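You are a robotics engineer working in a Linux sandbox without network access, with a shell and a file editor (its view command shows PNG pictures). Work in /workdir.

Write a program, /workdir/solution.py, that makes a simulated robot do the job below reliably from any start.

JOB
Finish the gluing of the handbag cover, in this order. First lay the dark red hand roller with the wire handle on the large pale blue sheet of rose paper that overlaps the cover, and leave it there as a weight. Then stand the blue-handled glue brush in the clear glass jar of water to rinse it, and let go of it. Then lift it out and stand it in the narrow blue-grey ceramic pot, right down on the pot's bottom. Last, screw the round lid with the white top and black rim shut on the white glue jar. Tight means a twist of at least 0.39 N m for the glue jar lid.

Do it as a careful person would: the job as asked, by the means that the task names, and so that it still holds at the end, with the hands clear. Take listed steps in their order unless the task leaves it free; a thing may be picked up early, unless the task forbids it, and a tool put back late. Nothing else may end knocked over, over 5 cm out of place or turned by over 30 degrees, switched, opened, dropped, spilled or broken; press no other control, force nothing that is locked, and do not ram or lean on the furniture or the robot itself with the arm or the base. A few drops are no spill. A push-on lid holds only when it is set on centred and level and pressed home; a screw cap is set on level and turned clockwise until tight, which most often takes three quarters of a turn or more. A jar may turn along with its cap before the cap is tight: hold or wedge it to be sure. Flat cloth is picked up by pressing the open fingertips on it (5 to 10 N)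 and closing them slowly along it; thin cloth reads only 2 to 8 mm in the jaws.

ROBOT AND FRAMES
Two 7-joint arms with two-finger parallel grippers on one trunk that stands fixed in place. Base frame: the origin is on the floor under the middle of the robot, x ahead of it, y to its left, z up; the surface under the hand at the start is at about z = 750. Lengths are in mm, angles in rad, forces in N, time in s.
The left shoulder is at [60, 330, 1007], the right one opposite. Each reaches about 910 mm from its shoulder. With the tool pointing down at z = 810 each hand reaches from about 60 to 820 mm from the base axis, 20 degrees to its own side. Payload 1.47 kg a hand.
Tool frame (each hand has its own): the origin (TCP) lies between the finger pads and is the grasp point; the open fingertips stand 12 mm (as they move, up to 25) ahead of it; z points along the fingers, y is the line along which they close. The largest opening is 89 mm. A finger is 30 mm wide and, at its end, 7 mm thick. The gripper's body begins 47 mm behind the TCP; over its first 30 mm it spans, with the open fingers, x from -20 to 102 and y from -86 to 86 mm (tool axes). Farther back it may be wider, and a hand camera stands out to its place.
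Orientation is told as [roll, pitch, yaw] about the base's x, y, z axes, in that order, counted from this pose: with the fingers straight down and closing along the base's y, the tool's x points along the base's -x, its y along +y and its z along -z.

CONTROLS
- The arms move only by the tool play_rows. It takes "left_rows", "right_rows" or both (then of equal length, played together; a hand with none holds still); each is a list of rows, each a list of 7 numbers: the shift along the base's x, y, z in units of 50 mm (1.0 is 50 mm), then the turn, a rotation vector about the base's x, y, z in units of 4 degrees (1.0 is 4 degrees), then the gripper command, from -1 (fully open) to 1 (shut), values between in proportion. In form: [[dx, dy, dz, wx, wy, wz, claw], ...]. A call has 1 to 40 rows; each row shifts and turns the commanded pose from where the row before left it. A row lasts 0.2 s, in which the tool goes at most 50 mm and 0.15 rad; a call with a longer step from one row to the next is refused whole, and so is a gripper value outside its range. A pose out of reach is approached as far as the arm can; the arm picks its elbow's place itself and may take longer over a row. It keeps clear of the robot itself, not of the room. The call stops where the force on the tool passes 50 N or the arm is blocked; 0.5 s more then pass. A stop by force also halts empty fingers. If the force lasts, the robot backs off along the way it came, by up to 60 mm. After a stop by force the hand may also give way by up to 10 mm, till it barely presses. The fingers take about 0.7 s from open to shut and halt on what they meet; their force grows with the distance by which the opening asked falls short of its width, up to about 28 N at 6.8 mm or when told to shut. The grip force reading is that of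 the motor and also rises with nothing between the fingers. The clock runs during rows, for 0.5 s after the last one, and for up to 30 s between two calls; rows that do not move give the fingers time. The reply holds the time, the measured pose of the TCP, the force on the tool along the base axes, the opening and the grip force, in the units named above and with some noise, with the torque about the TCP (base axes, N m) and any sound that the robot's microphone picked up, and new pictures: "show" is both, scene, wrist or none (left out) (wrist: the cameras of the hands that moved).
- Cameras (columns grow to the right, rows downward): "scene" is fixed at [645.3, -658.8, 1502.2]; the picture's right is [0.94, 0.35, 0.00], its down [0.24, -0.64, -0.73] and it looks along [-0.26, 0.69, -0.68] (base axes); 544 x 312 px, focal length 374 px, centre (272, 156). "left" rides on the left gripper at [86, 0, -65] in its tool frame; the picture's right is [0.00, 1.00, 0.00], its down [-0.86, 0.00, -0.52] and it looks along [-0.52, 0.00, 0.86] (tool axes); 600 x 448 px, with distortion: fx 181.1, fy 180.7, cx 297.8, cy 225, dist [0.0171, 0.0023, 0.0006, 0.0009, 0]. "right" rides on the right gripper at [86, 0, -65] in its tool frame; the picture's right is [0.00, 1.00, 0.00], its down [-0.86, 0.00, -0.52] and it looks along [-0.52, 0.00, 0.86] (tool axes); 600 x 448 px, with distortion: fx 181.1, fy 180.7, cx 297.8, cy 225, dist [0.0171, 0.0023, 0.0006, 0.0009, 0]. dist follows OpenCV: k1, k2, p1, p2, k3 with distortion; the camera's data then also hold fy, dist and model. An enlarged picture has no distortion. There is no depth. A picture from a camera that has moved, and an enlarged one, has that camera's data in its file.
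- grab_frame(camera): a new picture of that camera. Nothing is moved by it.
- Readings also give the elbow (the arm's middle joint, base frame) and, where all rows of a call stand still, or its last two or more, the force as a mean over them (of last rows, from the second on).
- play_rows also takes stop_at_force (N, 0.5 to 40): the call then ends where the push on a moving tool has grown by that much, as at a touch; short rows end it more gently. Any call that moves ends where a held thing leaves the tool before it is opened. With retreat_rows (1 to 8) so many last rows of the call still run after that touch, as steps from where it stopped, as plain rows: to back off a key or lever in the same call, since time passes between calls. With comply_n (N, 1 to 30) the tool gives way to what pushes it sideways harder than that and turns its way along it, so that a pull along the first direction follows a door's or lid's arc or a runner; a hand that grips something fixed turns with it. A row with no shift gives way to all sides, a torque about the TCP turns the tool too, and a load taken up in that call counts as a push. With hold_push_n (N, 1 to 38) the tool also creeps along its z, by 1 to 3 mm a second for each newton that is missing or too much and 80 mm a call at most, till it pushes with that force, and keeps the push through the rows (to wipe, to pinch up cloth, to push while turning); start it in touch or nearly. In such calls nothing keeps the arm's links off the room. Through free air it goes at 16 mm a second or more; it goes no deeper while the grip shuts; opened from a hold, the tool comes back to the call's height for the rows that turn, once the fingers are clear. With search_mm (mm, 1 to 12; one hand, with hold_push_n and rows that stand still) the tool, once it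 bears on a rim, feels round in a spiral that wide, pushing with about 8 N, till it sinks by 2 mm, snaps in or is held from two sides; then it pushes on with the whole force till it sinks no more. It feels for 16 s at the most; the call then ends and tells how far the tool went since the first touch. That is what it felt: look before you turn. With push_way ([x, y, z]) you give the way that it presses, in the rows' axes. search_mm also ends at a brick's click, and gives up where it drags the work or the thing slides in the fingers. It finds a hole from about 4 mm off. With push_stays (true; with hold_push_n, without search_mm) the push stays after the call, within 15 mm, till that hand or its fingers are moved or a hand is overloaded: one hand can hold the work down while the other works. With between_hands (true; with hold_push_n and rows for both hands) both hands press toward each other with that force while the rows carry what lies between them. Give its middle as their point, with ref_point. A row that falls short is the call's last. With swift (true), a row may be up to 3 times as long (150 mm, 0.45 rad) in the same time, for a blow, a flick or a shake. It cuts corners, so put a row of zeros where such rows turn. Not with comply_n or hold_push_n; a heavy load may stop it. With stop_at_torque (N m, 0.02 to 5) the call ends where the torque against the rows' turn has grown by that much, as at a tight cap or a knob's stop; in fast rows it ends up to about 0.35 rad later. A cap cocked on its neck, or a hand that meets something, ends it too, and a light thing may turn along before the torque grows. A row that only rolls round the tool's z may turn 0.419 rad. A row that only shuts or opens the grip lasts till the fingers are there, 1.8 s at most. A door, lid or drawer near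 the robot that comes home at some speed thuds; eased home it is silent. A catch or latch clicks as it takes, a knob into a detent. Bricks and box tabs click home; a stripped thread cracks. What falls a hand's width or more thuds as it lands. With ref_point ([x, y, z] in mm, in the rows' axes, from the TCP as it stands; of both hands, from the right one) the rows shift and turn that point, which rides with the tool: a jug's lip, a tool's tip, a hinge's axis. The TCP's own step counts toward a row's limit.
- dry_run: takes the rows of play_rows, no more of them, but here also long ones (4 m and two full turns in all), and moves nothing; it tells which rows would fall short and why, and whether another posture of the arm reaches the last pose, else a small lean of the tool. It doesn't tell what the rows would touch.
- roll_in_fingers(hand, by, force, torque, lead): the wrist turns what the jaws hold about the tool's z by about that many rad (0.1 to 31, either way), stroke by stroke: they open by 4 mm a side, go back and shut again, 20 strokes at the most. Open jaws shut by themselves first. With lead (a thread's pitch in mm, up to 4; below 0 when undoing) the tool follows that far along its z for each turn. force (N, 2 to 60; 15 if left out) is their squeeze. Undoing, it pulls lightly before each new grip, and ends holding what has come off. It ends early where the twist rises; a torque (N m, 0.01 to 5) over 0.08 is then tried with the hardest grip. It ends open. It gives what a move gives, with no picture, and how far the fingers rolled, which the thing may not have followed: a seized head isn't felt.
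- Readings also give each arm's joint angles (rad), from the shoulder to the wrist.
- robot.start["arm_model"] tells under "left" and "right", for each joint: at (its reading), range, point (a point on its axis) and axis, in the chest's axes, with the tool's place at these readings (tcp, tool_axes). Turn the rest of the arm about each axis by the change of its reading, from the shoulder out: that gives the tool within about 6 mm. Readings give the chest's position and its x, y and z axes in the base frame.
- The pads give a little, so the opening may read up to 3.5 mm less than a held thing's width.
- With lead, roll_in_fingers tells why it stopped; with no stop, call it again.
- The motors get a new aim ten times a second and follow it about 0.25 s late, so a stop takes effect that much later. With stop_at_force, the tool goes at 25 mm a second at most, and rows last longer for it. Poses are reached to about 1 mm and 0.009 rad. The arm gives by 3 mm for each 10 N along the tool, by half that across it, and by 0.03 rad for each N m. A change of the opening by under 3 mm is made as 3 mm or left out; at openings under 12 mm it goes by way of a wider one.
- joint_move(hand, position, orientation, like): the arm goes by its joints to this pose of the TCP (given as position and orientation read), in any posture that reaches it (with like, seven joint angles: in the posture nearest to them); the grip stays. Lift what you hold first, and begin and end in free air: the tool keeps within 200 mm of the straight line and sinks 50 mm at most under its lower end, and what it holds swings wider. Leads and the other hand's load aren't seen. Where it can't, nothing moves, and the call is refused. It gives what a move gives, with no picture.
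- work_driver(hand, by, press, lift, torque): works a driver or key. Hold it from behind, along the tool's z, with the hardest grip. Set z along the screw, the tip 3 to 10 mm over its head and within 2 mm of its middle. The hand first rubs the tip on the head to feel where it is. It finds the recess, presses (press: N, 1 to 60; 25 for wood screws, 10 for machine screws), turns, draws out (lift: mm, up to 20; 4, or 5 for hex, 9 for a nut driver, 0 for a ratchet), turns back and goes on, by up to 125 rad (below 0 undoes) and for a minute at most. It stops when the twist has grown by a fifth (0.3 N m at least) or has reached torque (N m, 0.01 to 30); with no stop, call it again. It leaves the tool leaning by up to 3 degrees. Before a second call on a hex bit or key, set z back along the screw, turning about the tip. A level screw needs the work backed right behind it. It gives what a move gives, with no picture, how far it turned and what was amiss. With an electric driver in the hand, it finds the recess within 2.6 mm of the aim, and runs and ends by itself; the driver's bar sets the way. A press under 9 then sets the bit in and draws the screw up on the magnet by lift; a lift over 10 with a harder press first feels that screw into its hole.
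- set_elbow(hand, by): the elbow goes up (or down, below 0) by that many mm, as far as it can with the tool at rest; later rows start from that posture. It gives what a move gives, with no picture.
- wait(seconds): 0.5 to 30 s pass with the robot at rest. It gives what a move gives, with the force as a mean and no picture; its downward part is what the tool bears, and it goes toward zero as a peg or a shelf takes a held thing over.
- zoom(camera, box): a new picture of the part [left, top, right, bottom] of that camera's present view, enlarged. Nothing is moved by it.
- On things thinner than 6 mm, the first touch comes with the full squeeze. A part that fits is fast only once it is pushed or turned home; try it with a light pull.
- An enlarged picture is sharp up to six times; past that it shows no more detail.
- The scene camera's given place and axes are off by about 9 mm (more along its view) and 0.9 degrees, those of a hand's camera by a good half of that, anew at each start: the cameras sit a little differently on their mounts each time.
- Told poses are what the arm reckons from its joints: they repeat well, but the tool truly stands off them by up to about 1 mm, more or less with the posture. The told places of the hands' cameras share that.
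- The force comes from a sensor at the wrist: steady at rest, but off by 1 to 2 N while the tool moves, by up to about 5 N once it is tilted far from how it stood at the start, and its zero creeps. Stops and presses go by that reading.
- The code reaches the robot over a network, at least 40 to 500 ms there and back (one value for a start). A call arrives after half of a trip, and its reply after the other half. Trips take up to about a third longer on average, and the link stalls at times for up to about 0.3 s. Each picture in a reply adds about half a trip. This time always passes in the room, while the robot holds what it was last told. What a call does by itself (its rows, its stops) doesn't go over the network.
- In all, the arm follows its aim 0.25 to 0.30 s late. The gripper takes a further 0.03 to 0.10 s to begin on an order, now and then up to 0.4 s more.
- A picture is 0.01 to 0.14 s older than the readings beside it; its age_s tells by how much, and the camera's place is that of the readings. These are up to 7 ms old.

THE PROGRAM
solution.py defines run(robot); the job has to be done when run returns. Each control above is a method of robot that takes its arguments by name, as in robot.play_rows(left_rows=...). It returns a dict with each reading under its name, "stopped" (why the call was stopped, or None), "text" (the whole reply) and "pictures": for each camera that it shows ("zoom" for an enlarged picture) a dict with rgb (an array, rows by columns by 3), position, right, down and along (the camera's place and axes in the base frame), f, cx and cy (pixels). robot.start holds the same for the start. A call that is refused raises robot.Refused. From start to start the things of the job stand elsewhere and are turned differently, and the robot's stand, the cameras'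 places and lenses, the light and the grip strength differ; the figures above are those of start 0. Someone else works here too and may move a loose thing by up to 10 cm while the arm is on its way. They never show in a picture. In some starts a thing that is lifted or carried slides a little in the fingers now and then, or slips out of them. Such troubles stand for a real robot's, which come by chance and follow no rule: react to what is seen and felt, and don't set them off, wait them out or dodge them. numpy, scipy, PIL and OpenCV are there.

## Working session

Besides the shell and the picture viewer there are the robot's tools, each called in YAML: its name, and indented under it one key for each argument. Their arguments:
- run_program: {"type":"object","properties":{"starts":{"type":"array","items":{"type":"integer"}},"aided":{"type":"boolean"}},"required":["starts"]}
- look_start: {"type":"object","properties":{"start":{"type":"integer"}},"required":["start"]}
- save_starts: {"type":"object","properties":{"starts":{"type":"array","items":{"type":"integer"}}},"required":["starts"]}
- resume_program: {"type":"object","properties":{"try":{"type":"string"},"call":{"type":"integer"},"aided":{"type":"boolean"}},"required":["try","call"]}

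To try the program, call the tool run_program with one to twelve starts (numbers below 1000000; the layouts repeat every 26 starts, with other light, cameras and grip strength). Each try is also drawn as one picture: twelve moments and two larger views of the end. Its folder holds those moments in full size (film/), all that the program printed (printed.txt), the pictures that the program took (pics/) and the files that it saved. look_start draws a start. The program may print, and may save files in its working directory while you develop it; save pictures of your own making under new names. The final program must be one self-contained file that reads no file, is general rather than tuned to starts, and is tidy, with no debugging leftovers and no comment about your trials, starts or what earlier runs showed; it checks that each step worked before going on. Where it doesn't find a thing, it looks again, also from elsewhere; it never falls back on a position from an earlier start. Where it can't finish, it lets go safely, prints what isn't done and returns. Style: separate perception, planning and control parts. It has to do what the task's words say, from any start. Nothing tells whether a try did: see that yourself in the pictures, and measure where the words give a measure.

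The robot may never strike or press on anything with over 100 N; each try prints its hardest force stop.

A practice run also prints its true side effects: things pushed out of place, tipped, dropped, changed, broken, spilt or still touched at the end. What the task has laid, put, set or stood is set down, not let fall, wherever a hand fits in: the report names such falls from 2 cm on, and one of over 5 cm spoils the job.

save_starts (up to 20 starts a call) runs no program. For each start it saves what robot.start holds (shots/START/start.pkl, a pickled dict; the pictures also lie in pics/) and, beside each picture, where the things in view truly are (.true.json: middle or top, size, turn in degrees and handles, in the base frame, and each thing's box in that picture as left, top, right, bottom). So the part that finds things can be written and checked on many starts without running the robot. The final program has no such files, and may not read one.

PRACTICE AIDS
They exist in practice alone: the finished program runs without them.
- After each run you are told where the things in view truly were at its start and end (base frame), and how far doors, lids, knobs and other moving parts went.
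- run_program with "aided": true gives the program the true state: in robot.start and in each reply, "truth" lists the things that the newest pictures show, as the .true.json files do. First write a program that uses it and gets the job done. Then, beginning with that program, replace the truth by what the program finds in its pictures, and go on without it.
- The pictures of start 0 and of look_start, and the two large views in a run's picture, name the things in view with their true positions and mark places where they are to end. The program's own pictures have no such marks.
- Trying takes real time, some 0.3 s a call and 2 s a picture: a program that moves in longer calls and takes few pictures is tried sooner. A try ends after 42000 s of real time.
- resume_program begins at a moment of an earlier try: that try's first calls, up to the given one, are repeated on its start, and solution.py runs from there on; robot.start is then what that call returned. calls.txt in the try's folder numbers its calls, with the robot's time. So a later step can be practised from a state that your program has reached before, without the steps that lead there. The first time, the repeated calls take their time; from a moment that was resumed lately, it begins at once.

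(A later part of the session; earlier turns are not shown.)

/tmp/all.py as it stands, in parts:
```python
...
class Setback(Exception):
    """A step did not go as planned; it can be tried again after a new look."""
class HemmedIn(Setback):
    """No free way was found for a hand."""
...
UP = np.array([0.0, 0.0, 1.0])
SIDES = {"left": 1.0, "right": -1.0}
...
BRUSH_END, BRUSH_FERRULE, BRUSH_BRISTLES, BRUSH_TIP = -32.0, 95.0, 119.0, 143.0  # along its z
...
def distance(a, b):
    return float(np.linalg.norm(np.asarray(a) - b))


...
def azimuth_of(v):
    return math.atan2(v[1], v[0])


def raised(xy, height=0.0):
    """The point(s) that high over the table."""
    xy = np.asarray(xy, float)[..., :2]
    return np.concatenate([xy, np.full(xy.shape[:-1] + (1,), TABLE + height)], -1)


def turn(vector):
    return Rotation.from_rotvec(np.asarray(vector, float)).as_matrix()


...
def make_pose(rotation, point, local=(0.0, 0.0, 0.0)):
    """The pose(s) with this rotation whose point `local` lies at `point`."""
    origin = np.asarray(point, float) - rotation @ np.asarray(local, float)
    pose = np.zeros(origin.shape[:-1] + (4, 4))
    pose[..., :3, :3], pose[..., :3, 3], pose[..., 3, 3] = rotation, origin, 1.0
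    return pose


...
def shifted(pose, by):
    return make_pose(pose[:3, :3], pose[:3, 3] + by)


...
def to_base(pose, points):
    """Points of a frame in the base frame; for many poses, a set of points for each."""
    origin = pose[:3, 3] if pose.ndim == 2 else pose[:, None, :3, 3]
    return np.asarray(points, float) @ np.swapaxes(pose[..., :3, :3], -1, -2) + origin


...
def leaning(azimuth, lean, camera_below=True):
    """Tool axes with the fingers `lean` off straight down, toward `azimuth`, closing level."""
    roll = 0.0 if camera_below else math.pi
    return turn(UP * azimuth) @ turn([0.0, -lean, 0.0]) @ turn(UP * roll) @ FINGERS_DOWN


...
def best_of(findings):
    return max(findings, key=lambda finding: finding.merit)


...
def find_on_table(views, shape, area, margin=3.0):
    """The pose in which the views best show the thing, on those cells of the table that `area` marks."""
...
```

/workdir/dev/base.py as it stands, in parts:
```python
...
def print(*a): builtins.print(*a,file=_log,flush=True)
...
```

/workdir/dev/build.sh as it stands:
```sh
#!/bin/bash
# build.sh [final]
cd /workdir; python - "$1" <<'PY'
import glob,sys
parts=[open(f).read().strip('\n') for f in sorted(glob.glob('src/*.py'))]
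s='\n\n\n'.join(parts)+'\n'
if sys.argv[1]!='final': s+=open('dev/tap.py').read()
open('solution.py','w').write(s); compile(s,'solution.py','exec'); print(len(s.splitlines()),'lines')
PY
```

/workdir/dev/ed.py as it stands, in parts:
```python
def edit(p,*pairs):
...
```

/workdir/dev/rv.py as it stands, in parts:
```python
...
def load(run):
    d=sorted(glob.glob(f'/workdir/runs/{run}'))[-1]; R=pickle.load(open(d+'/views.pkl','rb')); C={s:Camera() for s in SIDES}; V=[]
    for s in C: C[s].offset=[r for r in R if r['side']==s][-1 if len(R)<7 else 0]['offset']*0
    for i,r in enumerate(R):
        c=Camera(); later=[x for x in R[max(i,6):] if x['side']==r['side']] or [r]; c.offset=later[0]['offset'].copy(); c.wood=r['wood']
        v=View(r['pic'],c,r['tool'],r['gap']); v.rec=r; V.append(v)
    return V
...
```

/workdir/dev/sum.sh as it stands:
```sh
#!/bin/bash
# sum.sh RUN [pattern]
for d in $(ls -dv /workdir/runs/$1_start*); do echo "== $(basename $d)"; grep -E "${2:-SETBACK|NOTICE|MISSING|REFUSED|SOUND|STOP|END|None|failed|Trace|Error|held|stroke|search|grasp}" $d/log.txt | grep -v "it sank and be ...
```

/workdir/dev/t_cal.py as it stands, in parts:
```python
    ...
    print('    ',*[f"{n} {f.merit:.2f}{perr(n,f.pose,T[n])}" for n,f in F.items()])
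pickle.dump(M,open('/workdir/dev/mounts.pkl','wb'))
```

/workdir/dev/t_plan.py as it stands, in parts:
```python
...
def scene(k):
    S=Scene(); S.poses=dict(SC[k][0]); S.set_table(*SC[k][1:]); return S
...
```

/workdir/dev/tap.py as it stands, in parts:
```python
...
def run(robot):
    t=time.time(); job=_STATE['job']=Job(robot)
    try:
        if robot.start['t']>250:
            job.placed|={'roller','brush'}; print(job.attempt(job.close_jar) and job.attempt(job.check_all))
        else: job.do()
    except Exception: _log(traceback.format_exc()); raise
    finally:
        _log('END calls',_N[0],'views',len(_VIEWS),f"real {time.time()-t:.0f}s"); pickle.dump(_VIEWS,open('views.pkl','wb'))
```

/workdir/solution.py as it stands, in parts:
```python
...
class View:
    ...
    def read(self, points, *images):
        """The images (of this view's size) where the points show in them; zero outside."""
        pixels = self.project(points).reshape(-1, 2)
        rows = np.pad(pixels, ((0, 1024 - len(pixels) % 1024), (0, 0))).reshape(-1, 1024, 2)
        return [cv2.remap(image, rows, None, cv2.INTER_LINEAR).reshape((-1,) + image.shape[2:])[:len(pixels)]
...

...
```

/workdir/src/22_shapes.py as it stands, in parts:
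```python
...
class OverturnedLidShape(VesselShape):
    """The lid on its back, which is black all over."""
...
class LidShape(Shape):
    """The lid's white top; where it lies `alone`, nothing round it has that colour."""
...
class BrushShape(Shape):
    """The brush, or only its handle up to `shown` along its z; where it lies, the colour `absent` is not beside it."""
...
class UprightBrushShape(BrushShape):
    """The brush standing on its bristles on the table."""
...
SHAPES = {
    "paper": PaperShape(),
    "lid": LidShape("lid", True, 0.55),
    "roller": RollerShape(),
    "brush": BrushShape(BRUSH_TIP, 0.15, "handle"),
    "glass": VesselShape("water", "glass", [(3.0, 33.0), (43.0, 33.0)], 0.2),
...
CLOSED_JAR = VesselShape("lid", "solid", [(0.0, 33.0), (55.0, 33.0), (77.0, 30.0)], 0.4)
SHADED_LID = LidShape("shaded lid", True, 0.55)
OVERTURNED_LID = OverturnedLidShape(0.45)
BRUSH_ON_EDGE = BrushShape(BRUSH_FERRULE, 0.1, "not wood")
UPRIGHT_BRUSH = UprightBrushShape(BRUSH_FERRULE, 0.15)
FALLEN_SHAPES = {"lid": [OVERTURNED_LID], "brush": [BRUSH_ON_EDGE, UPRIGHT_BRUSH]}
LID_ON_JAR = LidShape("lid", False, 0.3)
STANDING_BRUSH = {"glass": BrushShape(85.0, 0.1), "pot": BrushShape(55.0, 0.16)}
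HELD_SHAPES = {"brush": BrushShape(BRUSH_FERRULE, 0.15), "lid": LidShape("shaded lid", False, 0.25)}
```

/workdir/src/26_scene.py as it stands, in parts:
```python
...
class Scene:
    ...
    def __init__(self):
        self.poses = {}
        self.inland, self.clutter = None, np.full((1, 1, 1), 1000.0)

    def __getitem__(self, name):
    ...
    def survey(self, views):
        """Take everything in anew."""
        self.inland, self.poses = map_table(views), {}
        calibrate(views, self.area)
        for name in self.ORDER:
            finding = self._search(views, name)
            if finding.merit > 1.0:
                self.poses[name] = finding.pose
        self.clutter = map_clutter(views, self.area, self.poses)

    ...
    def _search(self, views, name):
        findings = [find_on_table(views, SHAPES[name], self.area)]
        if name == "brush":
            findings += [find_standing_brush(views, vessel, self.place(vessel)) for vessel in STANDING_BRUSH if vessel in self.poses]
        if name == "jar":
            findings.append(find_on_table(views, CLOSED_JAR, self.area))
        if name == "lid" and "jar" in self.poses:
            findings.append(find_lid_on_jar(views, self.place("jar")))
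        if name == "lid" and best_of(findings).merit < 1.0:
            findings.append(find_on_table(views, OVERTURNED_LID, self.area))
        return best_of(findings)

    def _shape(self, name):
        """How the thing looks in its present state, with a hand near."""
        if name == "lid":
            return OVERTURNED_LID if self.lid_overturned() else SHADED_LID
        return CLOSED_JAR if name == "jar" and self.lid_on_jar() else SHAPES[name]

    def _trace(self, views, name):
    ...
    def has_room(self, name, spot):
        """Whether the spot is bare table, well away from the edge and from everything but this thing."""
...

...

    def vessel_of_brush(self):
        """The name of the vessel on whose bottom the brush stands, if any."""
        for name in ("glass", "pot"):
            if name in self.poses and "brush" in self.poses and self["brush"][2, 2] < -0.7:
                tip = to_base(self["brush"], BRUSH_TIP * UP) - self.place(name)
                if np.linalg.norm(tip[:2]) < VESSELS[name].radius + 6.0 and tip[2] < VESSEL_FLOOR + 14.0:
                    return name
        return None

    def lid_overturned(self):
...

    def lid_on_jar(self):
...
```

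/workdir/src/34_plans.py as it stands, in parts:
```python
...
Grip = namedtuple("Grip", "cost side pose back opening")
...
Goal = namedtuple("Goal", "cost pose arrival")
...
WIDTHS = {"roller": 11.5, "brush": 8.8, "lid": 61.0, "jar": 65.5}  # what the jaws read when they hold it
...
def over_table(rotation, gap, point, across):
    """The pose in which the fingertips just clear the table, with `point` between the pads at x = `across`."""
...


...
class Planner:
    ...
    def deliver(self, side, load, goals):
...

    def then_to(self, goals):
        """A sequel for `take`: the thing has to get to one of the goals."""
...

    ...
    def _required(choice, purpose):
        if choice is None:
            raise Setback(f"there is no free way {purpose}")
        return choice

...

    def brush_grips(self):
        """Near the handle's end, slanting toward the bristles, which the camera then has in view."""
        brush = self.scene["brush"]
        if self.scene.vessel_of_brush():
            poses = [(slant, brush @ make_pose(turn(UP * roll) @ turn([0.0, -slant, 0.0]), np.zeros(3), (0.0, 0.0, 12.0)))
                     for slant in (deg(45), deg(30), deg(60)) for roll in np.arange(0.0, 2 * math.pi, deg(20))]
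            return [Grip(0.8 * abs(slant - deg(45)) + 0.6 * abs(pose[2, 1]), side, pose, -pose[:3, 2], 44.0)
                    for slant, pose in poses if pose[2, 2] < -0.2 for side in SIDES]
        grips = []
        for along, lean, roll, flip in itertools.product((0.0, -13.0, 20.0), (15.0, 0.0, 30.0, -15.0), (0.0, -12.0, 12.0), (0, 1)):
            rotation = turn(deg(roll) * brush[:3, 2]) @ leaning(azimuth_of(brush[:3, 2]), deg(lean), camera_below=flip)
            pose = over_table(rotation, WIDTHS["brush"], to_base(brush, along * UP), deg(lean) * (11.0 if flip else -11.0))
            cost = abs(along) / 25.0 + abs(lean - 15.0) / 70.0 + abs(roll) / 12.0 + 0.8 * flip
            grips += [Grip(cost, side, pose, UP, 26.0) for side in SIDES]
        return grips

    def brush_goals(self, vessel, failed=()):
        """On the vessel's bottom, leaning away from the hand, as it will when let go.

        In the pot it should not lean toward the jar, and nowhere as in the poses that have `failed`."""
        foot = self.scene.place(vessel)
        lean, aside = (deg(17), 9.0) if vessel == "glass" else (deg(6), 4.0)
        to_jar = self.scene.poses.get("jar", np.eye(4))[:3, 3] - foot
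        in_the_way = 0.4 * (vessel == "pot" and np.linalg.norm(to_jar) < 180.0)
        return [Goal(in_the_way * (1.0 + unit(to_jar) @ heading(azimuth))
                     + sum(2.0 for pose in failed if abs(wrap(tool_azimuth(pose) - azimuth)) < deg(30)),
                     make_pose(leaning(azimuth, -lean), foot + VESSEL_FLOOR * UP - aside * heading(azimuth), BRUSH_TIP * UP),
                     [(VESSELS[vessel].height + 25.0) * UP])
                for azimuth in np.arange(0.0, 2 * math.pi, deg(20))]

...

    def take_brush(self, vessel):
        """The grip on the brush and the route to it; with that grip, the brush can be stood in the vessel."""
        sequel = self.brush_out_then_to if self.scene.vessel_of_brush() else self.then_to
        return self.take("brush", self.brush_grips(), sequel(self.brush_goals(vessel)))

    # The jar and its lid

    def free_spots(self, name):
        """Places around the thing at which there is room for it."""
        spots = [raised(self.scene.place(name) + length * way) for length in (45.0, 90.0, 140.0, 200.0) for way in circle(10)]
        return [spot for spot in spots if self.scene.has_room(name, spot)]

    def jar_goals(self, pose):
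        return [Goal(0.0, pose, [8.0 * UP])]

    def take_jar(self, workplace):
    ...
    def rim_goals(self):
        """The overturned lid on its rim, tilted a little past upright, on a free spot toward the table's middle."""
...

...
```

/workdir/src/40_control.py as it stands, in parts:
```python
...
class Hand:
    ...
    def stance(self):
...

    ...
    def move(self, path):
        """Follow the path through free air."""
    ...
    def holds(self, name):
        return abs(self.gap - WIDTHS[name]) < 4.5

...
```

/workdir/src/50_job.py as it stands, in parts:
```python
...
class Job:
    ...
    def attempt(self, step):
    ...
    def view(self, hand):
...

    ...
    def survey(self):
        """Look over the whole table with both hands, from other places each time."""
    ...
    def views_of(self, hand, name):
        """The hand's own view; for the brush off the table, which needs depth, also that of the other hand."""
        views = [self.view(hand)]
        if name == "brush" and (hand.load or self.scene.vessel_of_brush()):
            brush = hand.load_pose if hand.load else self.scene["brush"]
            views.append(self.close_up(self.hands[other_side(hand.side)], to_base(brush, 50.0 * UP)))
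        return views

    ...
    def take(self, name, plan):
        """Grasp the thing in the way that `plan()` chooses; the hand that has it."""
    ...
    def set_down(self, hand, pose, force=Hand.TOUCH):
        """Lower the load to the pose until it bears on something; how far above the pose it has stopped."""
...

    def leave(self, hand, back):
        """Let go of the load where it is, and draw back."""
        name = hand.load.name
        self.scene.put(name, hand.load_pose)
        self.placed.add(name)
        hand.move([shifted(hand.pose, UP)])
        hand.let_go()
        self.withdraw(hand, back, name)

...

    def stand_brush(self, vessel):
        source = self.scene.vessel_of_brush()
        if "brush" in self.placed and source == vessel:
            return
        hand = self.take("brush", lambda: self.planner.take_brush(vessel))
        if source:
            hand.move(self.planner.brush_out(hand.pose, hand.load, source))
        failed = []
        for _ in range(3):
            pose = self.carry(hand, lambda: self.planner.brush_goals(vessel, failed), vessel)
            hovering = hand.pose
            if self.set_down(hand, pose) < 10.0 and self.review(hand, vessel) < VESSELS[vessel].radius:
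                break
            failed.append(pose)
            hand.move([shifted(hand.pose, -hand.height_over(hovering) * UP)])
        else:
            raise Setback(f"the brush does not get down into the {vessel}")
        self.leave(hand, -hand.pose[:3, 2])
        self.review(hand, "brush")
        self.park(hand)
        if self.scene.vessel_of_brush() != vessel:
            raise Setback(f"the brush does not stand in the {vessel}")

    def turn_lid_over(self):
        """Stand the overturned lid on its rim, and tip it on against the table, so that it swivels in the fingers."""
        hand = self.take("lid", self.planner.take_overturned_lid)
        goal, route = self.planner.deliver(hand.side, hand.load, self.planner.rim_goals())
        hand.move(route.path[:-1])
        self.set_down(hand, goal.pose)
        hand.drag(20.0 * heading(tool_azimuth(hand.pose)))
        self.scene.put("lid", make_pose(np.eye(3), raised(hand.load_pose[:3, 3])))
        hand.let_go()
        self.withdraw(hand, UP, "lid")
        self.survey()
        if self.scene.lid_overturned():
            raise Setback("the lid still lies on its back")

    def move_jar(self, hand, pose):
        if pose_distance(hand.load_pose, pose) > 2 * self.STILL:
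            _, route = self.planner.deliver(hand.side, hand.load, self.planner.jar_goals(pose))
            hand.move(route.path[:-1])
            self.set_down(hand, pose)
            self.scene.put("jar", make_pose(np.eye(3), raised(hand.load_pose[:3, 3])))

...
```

```bash
cd /workdir; cat > /tmp/e.py <<'EOF'
import sys; sys.path.insert(0,'/workdir/dev')
from ed import edit
edit('src/22_shapes.py',('BrushShape(BRUSH_FERRULE, 0.1, "not wood")','BrushShape(BRUSH_FERRULE, 0.06, "not wood")'),
('''OVERTURNED_LID = OverturnedLidShape(0.45)
BRUSH_ON_EDGE = BrushShape(BRUSH_FERRULE, 0.06, "not wood")
UPRIGHT_BRUSH = UprightBrushShape(BRUSH_FERRULE, 0.15)
FALLEN_SHAPES = {"lid": [OVERTURNED_LID], "brush": [BRUSH_ON_EDGE, UPRIGHT_BRUSH]}
''',''),
('''LidShape("shaded lid", False, 0.25)}
''','''LidShape("shaded lid", False, 0.25)}
# After a fall the lid may lie on its back, and the brush may lie with its ferrule on edge, or stand.
FALLEN_SHAPES = {"lid": [OverturnedLidShape(0.42)],
                 "brush": [BrushShape(BRUSH_FERRULE, 0.06, "not wood"), UprightBrushShape(BRUSH_FERRULE, 0.15)]}
'''))
edit('src/26_scene.py',
('''        self.poses = {}
''','''        self.poses = {}
        self.fallen = {}  # for each thing, the one of its fallen shapes in which it was last found, or None
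'''),
('''            finding = self._search(views, name)
            if finding.merit > 1.0:
                self.poses[name] = finding.pose
''','''            finding, fallen = self._search(views, name), None
            for shape in FALLEN_SHAPES.get(name, []) if finding.merit < 1.3 else []:
                other = find_on_table(views, shape, self.area)
                if other.merit > finding.merit:
                    finding, fallen = other, shape
            if finding.merit > 1.0:
                self.poses[name], self.fallen[name] = finding.pose, fallen
'''),
('''        if name == "lid" and best_of(findings).merit < 1.0:
            findings.append(find_on_table(views, OVERTURNED_LID, self.area))
''',''),
('''        if name == "lid":
            return OVERTURNED_LID if self.lid_overturned() else SHADED_LID
        return CLOSED_JAR if name == "jar" and self.lid_on_jar() else SHAPES[name]
''','''        if name == "jar" and self.lid_on_jar():
            return CLOSED_JAR
        return self.fallen.get(name) or (SHADED_LID if name == "lid" else SHAPES[name])
'''),
('''    def vessel_of_brush(self):''','''    def brush_upright(self):
        return "brush" in self.poses and self["brush"][2, 2] < -0.7

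    def vessel_of_brush(self):'''),
('''if name in self.poses and "brush" in self.poses and self["brush"][2, 2] < -0.7:''','''if name in self.poses and self.brush_upright():'''))
edit('src/34_plans.py',
('raise Setback(f"there is no free way {purpose}")','raise HemmedIn(f"there is no free way {purpose}")'),
(('    def brush_grips(self):','    def brush_goals('),'''    def standing_brush_grips(self):
        """Near the handle's end, slanting toward the bristles, which the camera then has in view."""
        poses = [(slant, self.scene["brush"] @ make_pose(turn(UP * roll) @ turn([0.0, -slant, 0.0]), np.zeros(3), 12.0 * UP))
                 for slant in (deg(45), deg(30), deg(60)) for roll in np.arange(0.0, 2 * math.pi, deg(20))]
        return [Grip(0.8 * abs(slant - deg(45)) + 0.6 * abs(pose[2, 1]), side, pose, -pose[:3, 2], 44.0)
                for slant, pose in poses if pose[2, 2] < -0.2 for side in SIDES]

    def lying_brush_grips(self, places):
        """From above, at these places along the handle, of which the first is the best."""
        brush, grips = self.scene["brush"], []
        for along, lean, roll, flip in itertools.product(places, (15.0, 0.0, 30.0, -15.0), (0.0, -12.0, 12.0), (0, 1)):
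            rotation = turn(deg(roll) * brush[:3, 2]) @ leaning(azimuth_of(brush[:3, 2]), deg(lean), camera_below=flip)
            pose = over_table(rotation, WIDTHS["brush"], to_base(brush, along * UP), deg(lean) * (11.0 if flip else -11.0))
            cost = abs(along - places[0]) / 25.0 + abs(lean - 15.0) / 70.0 + abs(roll) / 12.0 + 0.8 * flip
            grips += [Grip(cost, side, pose, UP, 26.0) for side in SIDES]
        return grips

'''),
('''        return self.take("brush", self.brush_grips(), sequel(self.brush_goals(vessel)))
''','''        grips = self.standing_brush_grips() if self.scene.brush_upright() else self.lying_brush_grips((0.0, -13.0, 20.0))
        return self.take("brush", grips, sequel(self.brush_goals(vessel)))

    def clear_goals(self, brush):
        """The lying brush, shifted from this pose to where it has room from end to end."""
        place = raised(brush[:3, 3])
        return [Goal(abs(distance(spot, place) - 90.0) / 200.0, shifted(brush, spot - place), [10.0 * UP])
                for spot in self.free_spots("brush") if self.scene.has_room("brush", raised(spot + 110.0 * brush[:3, 2]))]

    def take_brush_to_clear_it(self):
        """The grip, farther down the handle, with which the lying brush can be moved to a free spot."""
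        def sequel(side, stance, load):
            return self.then_to(self.clear_goals(stance.pose @ load.pose))(side, stance, load)
        return self.take("brush", self.lying_brush_grips((60.0, 40.0, 80.0)), sequel)
'''))
edit('src/40_control.py',('abs(self.gap - WIDTHS[name]) < 4.5','abs(self.gap - WIDTHS[name]) < 5.5'))
edit('src/50_job.py',
('(hand.load or self.scene.vessel_of_brush())','(hand.load or self.scene.brush_upright())'),
('''    def stand_brush(self, vessel):
''','''    def take_brush(self, vessel):
        """Take the brush by the end of its handle; if that lies too near something, first move the brush aside."""
        try:
            return self.take("brush", lambda: self.planner.take_brush(vessel))
        except HemmedIn:
            if self.scene.brush_upright():
                raise
        hand = self.take("brush", self.planner.take_brush_to_clear_it)
        self.bring_down(hand, self.planner.clear_goals(hand.load_pose))
        self.leave(hand, UP)
        self.survey()
        return self.take("brush", lambda: self.planner.take_brush(vessel))

    def stand_brush(self, vessel):
'''),
('''        hand = self.take("brush", lambda: self.planner.take_brush(vessel))
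        if source:''','''        hand = self.take_brush(vessel)
        if source:'''),
('''    def leave(self, hand, back):''','''    def bring_down(self, hand, goals):
        """Carry the load to the best of the goals on the bare table, and lower it there."""
        goal, route = self.planner.deliver(hand.side, hand.load, goals)
        hand.move(route.path[:-1])
        self.set_down(hand, goal.pose)

    def leave(self, hand, back):'''),
('''        goal, route = self.planner.deliver(hand.side, hand.load, self.planner.rim_goals())
        hand.move(route.path[:-1])
        self.set_down(hand, goal.pose)
''','''        self.bring_down(hand, self.planner.rim_goals())
'''),
('''            _, route = self.planner.deliver(hand.side, hand.load, self.planner.jar_goals(pose))
            hand.move(route.path[:-1])
            self.set_down(hand, pose)
''','''            self.bring_down(hand, self.planner.jar_goals(pose))
'''))
edit('dev/tap.py',
("""        if robot.start['t']>250:
            job.placed|={'roller','brush'}; print(job.attempt(job.close_jar) and job.attempt(job.check_all))
""","""        if robot.start['t']>250:
            job.placed|={'roller','brush'}; print(job.attempt(lambda: job.stand_brush('pot')))
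"""))
EOF
python /tmp/e.py; dev/build.sh
```

```text
2173 lines
```

resume_program:
  try: "022_start2600"
  call: 166

```text
start 2600: the program ran to its end; ended at 494 s after 67 calls; force stops 0; side effects: none; picture: runs/023_start2600/film.png
truly, at the start (base frame, mm): brayer middle [547.0, -90.0, 753.0], turned -78.0 degrees; rose paper middle [568.0, 147.0, 751.0], its own corners [[452.0, 203.0, 750.0], [477.0, 57.0, 750.0], [684.0, 92.0, 750.0], [659.0, 238.0, 751.0]], 100% lying open; glue brush middle [270.0, -97.0, 757.0], turned 0.0 degrees; rinse jar top [269.0, 191.0, 755.0], turned -121.0 degrees; brush pot top [287.0, -335.0, 755.0], turned -2.0 degrees; glue jar middle [394.0, -85.0, 787.0], turned -64.0 degrees; rinsing jar middle [269.0, 191.0, 797.0], turned -121.0 degrees; handbag cover middle [591.0, 175.0, 750.0], turned -80.0 degrees; handbag cover spine middle [580.0, 238.0, 751.0], turned to -0.4 degrees (shut 90.0, open 0.0); brush pot middle [287.0, -335.0, 792.0], turned -2.0 degrees; bone folder middle [485.0, -284.0, 753.0], turned -76.0 degrees; handbag cover back panel middle [569.0, 297.0, 757.0], turned to -7.8 degrees (shut 90.0, open 0.0); ink dauber middle [580.0, -240.0, 783.0], turned -90.0 degrees; brayer roller middle [597.0, -79.0, 761.0], turned to 0.0 degrees (shut 0.0, open 360.0); rubber stamp middle [590.0, -325.0, 763.0], turned -78.0 degrees; pencil middle [657.0, -65.0, 754.0], turned -62.0 degrees
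truly, at the end (base frame, mm): brayer middle [554.0, 144.0, 754.0], turned -80.0 degrees; rose paper middle [569.0, 148.0, 751.0], its own corners [[453.0, 203.0, 750.0], [477.0, 57.0, 750.0], [684.0, 92.0, 750.0], [660.0, 238.0, 751.0]], 100% lying open; glue brush middle [281.0, -350.0, 839.0], turned 159.0 degrees; rinse jar top [269.0, 191.0, 755.0], turned -121.0 degrees; brush pot top [287.0, -335.0, 755.0], turned -2.0 degrees; glue jar middle [394.0, -85.0, 787.0], turned -64.0 degrees; brush pot middle [287.0, -335.0, 792.0], turned -2.0 degrees
truly, parts that move: handbag cover spine turns from 90 (shut) to 0 (open) degrees: -0.4 at the start, -0.4 to 0 on the way, -0 at the end; handbag cover back panel turns from 90 (shut) to 0 (open) degrees: -7.8 at the start, -8.3 to -7.8 on the way, -8.3 at the end; brayer roller turns from 0 (shut) to 360 (open) degrees: 0 at the start, -54.4 to 0 on the way, -49.8 at the end; handbag cover top strip turns from 90 (shut) to 0 (open) degrees: 97.9 at the start, 97.9 to 97.9 on the way, 97.9 at the end
True
```

resume_program:
  try: "022_start6505"
  call: 164

```text
start 6505: the program ran to its end; ended at 496 s after 71 calls; force stops 0; side effects: none; picture: runs/024_start6505/film.png
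truly, at the start (base frame, mm): brayer middle [597.0, 10.0, 753.0], turned -78.0 degrees; rose paper middle [618.0, 247.0, 751.0], its own corners [[502.0, 303.0, 750.0], [527.0, 157.0, 750.0], [734.0, 192.0, 750.0], [709.0, 338.0, 751.0]], 100% lying open; glue brush middle [320.0, 3.0, 757.0], turned 0.0 degrees; rinse jar top [378.0, 300.0, 755.0], turned 6.0 degrees; brush pot top [342.0, -288.0, 755.0], turned 111.0 degrees; glue jar middle [319.0, -175.0, 787.0], turned 9.0 degrees; brush pot middle [342.0, -288.0, 792.0], turned 111.0 degrees; rinsing jar middle [378.0, 300.0, 797.0], turned 6.0 degrees; bone folder middle [535.0, -184.0, 753.0], turned -76.0 degrees; ink dauber middle [630.0, -140.0, 783.0], turned -90.0 degrees; rubber stamp middle [640.0, -225.0, 763.0], turned -78.0 degrees; eraser middle [595.0, -305.0, 756.0], turned -20.0 degrees
truly, at the end (base frame, mm): brayer middle [602.0, 243.0, 754.0], turned -79.0 degrees; rose paper middle [619.0, 247.0, 751.0], its own corners [[503.0, 302.0, 750.0], [528.0, 156.0, 750.0], [735.0, 192.0, 750.0], [709.0, 338.0, 751.0]], 100% lying open; glue brush middle [351.0, -275.0, 843.0], turned -36.0 degrees; rinse jar top [378.0, 300.0, 755.0], turned 7.0 degrees; brush pot top [342.0, -288.0, 755.0], turned 111.0 degrees; glue jar middle [319.0, -175.0, 787.0], turned 9.0 degrees; rinsing jar middle [378.0, 300.0, 797.0], turned 7.0 degrees; brush pot middle [342.0, -288.0, 792.0], turned 111.0 degrees
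truly, parts that move: brayer roller turns from 0 (shut) to 360 (open) degrees: 0 at the start, -84.3 to 0 on the way, -84.2 at the end; handbag cover spine turns from 90 (shut) to 0 (open) degrees: -0.4 at the start, -0.4 to -0.4 on the way, -0.4 at the end; handbag cover back panel turns from 90 (shut) to 0 (open) degrees: -7.8 at the start, -7.8 to -7.8 on the way, -7.8 at the end; green card leaf turns from 180 (shut) to 0 (open) degrees: 158 at the start, 158 to 158 on the way, 158 at the end; handbag cover flap turns from 90 (shut) to 0 (open) degrees: 90.3 at the start, 90.3 to 90.3 on the way, 90.3 at the end; handbag cover top strip turns from 90 (shut) to 0 (open) degrees: 97.9 at the start, 97.9 to 97.9 on the way, 97.9 at the end
True
```

resume_program:
  try: "022_start9109"
  call: 174

```text
start 9109: the program ran to its end; ended at 495 s after 40 calls; force stops 0; side effects: none; picture: runs/025_start9109/film.png
truly, at the start (base frame, mm): brayer middle [647.0, -40.0, 753.0], turned -78.0 degrees; rose paper middle [668.0, 197.0, 751.0], its own corners [[552.0, 253.0, 750.0], [577.0, 107.0, 750.0], [784.0, 142.0, 750.0], [759.0, 288.0, 751.0]], 100% lying open; glue brush middle [370.0, -47.0, 757.0], turned 0.0 degrees; rinse jar top [515.0, 358.0, 755.0], turned 65.0 degrees; brush pot top [506.0, -378.0, 755.0], turned 76.0 degrees; glue jar middle [502.0, -247.0, 787.0], turned -121.0 degrees; brush pot middle [506.0, -378.0, 792.0], turned 76.0 degrees; bone folder middle [585.0, -234.0, 753.0], turned -76.0 degrees; ink dauber middle [680.0, -190.0, 783.0], turned -90.0 degrees; rubber stamp middle [690.0, -275.0, 763.0], turned -78.0 degrees; eraser middle [645.0, -355.0, 756.0], turned -20.0 degrees; rinsing jar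 middle [515.0, 358.0, 797.0], turned 65.0 degrees; card tag middle [615.0, -435.0, 750.0], turned -84.0 degrees; brayer roller middle [697.0, -29.0, 761.0], turned to 0.0 degrees (shut 0.0, open 360.0); rubber stamp middle [755.0, -295.0, 763.0], turned -98.0 degrees; glue jar lid middle [760.0, -114.0, 756.0], turned -90.0 degrees
truly, at the end (base frame, mm): brayer middle [651.0, 202.0, 754.0], turned -79.0 degrees; rose paper middle [666.0, 205.0, 751.0], its own corners [[549.0, 258.0, 750.0], [577.0, 113.0, 750.0], [783.0, 152.0, 750.0], [755.0, 297.0, 751.0]], 100% lying open; glue brush middle [516.0, -365.0, 841.0], turned 143.0 degrees; rinse jar top [515.0, 358.0, 755.0], turned 65.0 degrees; brush pot top [506.0, -378.0, 755.0], turned 76.0 degrees; glue jar middle [502.0, -247.0, 787.0], turned -121.0 degrees; brush pot middle [506.0, -378.0, 792.0], turned 76.0 degrees; rinsing jar middle [515.0, 358.0, 797.0], turned 65.0 degrees
truly, parts that move: brayer roller turns from 0 (shut) to 360 (open) degrees: 0 at the start, -91.2 to 0 on the way, -86.8 at the end; handbag cover spine turns from 90 (shut) to 0 (open) degrees: -0.4 at the start, -0.4 to -0.3 on the way, -0.3 at the end; handbag cover back panel turns from 90 (shut) to 0 (open) degrees: -7.8 at the start, -7.8 to -7.8 on the way, -7.8 at the end; green card leaf turns from 180 (shut) to 0 (open) degrees: 158 at the start, 158 to 158 on the way, 158 at the end; handbag cover flap turns from 90 (shut) to 0 (open) degrees: 90.3 at the start, 90.3 to 90.3 on the way, 90.3 at the end; handbag cover top strip turns from 90 (shut) to 0 (open) degrees: 97.9 at the start, 97.9 to 97.9 on the way, 97.9 at the end
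True
```

```bash
cd /workdir; ls runs | tail -4; for r in 023 024 025; do dev/sum.sh $r "SETBACK|TAKE|grasp|held|STOP|ELBOW" 120; done; dev/build.sh final; python -m pyflakes solution.py 2>&1 | head; python - <<'EOF'
import ast,re,collections
s=open('/workdir/solution.py').read(); t=ast.parse(s)
words=collections.Counter(re.findall(r'[A-Za-z_]\w*',s))
names=set()
for n in ast.walk(t):
    if isinstance(n,(ast.FunctionDef,ast.ClassDef)): names.add(n.name)
    elif isinstance(n,ast.Name) and isinstance(n.ctx,ast.Store): names.add(n.id)
    elif isinstance(n,ast.Attribute) and isinstance(n.ctx,ast.Store): names.add(n.attr)
    elif isinstance(n,ast.arg): names.add(n.arg)
    elif isinstance(n,ast.alias): names.add((n.asname or n.name).split('.')[0])
print('used once:',sorted(n for n in names if words[n]<2))
for c in re.findall(r'^            "([a-z ]+)": ',s,re.M): 
    if s.count(f'"{c}"')<2: print('colour unused',c)
print('longest lines',sorted(((len(l),i+1) for i,l in enumerate(s.splitlines())),reverse=True)[:12], sum(len(l)>120 for l in s.splitlines()))
EOF
```

```text
022_start9109
023_start2600
024_start6505
025_start9109
== 023_start2600
382 TAKE brush right [329.9 -41.2 779.1] az-64/15.0 cost 3.1 call 14 (2s)
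403  grasp brush gap 12.9 F [0.4 0.6 0.8] 27.9
447 TAKE brush right [ 294.9 -174.   780.2] az116/30.0 cost 2.7 call 44 (4s)
470  grasp brush gap 9.0 F [1.  0.1 0.2] 27.8
478  held brush v [16, 18] m2.47 shift [ 1.4 -0.4  1.2] turn [-0.  -2.9  0. ]  > 
== 024_start6505
377 TAKE brush right [249.1 337.7 779.1] az132/15.0 cost 3.8 call 14 (9s)
404 TAKE brush right [381.6 219.  780.2] az144/30.0 cost 3.9 call 20 (5s)
425 TAKE brush right [253.9 332.  779.1] az132/15.0 cost 3.9 call 26 (9s)
449  grasp brush gap 9.2 F [-0.3 -0.4 -0.2] 27.8
458  held brush v [10, 12] m1.54 shift [-0.7 -0.4  0.1] turn [ 0.  -2.4  0.1]  > 
468  held brush v [15, 17] m2.69 shift [5.9 0.  5.9] turn [-0.  10.6 -0.3]  > 
480  held brush v [20, 22] m2.62 shift [-4.4  2.3 -6. ] turn [-0.3  4.7 -1.3]  > 
== 025_start9109
440 TAKE brush right [509.6 268.3 901.5] az60/45.0 cost 2.3 call 14 (8s)
469  grasp brush gap 9.6 F [ 0.6 -0.5 -0.2] 28.0
477  held brush v [12, 14] m4.36 shift [-0.4  0.3 -0.3] turn [-0.2  0.2  0.2]  > 
2055 lines
python3.13: No module named pyflakes
used once: ['__getitem__', 'run']
colour unused lay the roller on the rose paper
colour unused stand the brush in the glass of water
colour unused stand the brush in the pot
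colour unused screw the lid tight on the glue jar
colour unused check that everything is still in place
longest lines [(140, 1429), (133, 862), (131, 1467), (129, 1589), (129, 1471), (126, 1416), (125, 1372), (125, 1347), (125, 1123), (125, 780), (125, 255), (124, 1292)] 25
```

```bash
cd /workdir; awk 'length>120 {print FILENAME":"FNR": "$0}' src/*.py
```

```text
src/10_geometry.py:202:         nearest = np.minimum(nearest, outside(np.stack([across - radius, np.abs(along) - distance(start, end) / 2], -1)))
src/10_geometry.py:222:         grid = np.array(list(itertools.product(*(np.linspace(a, b, 2 + int((b - a) / spacing)) for a, b in zip(low, high)))))
src/20_views.py:114:             "lid": np.maximum(pale * ramp(blue, 0.8, 1.0), ramp(light, -0.2, 0.1) * ramp(np.abs(blue - 1.17), 0.2, 0.1)),
src/22_shapes.py:106:         return [flat_edge(self.colour, "tint", poses, LID_HEIGHT * UP + LID_TOP_RADIUS * circle(32), circle(32), eye, 15.0)]
src/22_shapes.py:148:         return [Patch("handle", spots), Patch(self.absent, spots + 20.0 * circle(8), lacking=True)] if self.absent else []
src/22_shapes.py:154:         sides = rod_sides("handle", "handle", to_base(poses, along_z(along)), way, np.interp(along, *BRUSH_PROFILE), eye)
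src/24_fitting.py:14:     return ((values * weights).sum((0, 2)) + 0.05) / (weights.sum((0, 2)) + 0.1), seen.mean(2).sum(0) / math.sqrt(len(seen))
src/26_scene.py:38:     free = find_near(views, shape, upright, np.vstack([tilts, np.diag([9.0, 9.0, 1.5, 0.0, 0.0, 0.0])[:3]]), (3, 3, 1, 1, 0))
src/26_scene.py:120:             findings += [find_standing_brush(views, vessel, self.place(vessel)) for vessel in STANDING_BRUSH if vessel in self.poses]
src/32_routes.py:67:     return Route(path, stance.joints, stance._replace(pose=path[-1], joints=postures[-1]), cost) if cost < math.inf else None
src/34_plans.py:85:                 then = sequel(grip.side, route.end._replace(gap=WIDTHS[name]), load) if sequel else route._replace(cost=0.0)
src/34_plans.py:133:                      make_pose(turn(UP * (along + angle)), self.scene.place("paper") + UP, (-35.0, 0.0, 0.0)), [60.0 * UP])
src/34_plans.py:140:         poses = [(slant, self.scene["brush"] @ make_pose(turn(UP * roll) @ turn([0.0, -slant, 0.0]), np.zeros(3), 12.0 * UP))
src/34_plans.py:150:             pose = over_table(rotation, WIDTHS["brush"], to_base(brush, along * UP), deg(lean) * (11.0 if flip else -11.0))
src/34_plans.py:165:                      make_pose(leaning(azimuth, -lean), foot + VESSEL_FLOOR * UP - aside * heading(azimuth), BRUSH_TIP * UP),
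src/34_plans.py:190:         grips = self.standing_brush_grips() if self.scene.brush_upright() else self.lying_brush_grips((0.0, -13.0, 20.0))
src/34_plans.py:197:                 for spot in self.free_spots("brush") if self.scene.has_room("brush", raised(spot + 110.0 * brush[:3, 2]))]
src/34_plans.py:209:         spots = [raised(self.scene.place(name) + length * way) for length in (45.0, 90.0, 140.0, 200.0) for way in circle(10)]
src/34_plans.py:222:         return self.take("jar", [Grip(0.0, workplace.side, holder_pose(foot, azimuth + math.pi), UP, OPEN) for azimuth in azimuths], sequel)
src/34_plans.py:230:         grips = [Grip(0.0, side, turner_pose(lid, azimuth), UP, 78.0) for azimuth in np.arange(0.0, 2 * math.pi, deg(12))]
src/34_plans.py:260:         for side, spot, azimuth in itertools.product(SIDES, [home, *self.free_spots("jar")], np.arange(0.0, 2 * math.pi, deg(15))):
src/34_plans.py:264:                     + awkwardness(self.chain(side), pose) + awkwardness(turner, turner_pose(spot, azimuth + math.pi, LID_SEATED))
src/34_plans.py:279:         (_, side, pose, spot), _ = self._required(cheapest(self.workplaces(), routes_of, 25), "for both hands to the jar")
src/40_control.py:75:         stopped = self._play([self._row(b[:3, 3] - a[:3, 3], turn_vector(b[:3, :3] @ a[:3, :3].T)) for a, b in steps], **options)
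src/50_job.py:284:         """One hand takes hold of the jar, and moves it if the other could not work on it there; also its former pose."""
```

```bash
cd /workdir; ls; wc -l src/*.py solution.py; awk 'length>120 {print FILENAME": "FNR": "length}' src/*.py
```

```text
dev
pics
runs
shots
solution.py
src
start0
tab.py
v
    33 src/00_head.py
   226 src/10_geometry.py
   124 src/20_views.py
   193 src/22_shapes.py
   164 src/24_fitting.py
   212 src/26_scene.py
   102 src/30_kinematics.py
   151 src/32_routes.py
   307 src/34_plans.py
   198 src/40_control.py
   341 src/50_job.py
  2055 solution.py
  4106 total
src/10_geometry.py: 202: 121
src/10_geometry.py: 222: 125
src/20_views.py: 114: 121
src/22_shapes.py: 106: 124
src/22_shapes.py: 148: 122
src/22_shapes.py: 154: 121
src/24_fitting.py: 14: 124
src/26_scene.py: 38: 125
src/26_scene.py: 120: 133
src/32_routes.py: 67: 125
src/34_plans.py: 85: 124
src/34_plans.py: 133: 123
src/34_plans.py: 140: 125
src/34_plans.py: 150: 123
src/34_plans.py: 165: 125
src/34_plans.py: 190: 121
src/34_plans.py: 197: 122
src/34_plans.py: 209: 126
src/34_plans.py: 222: 140
src/34_plans.py: 230: 122
src/34_plans.py: 260: 131
src/34_plans.py: 264: 129
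src/34_plans.py: 279: 122
src/40_control.py: 75: 129
src/50_job.py: 284: 121
```

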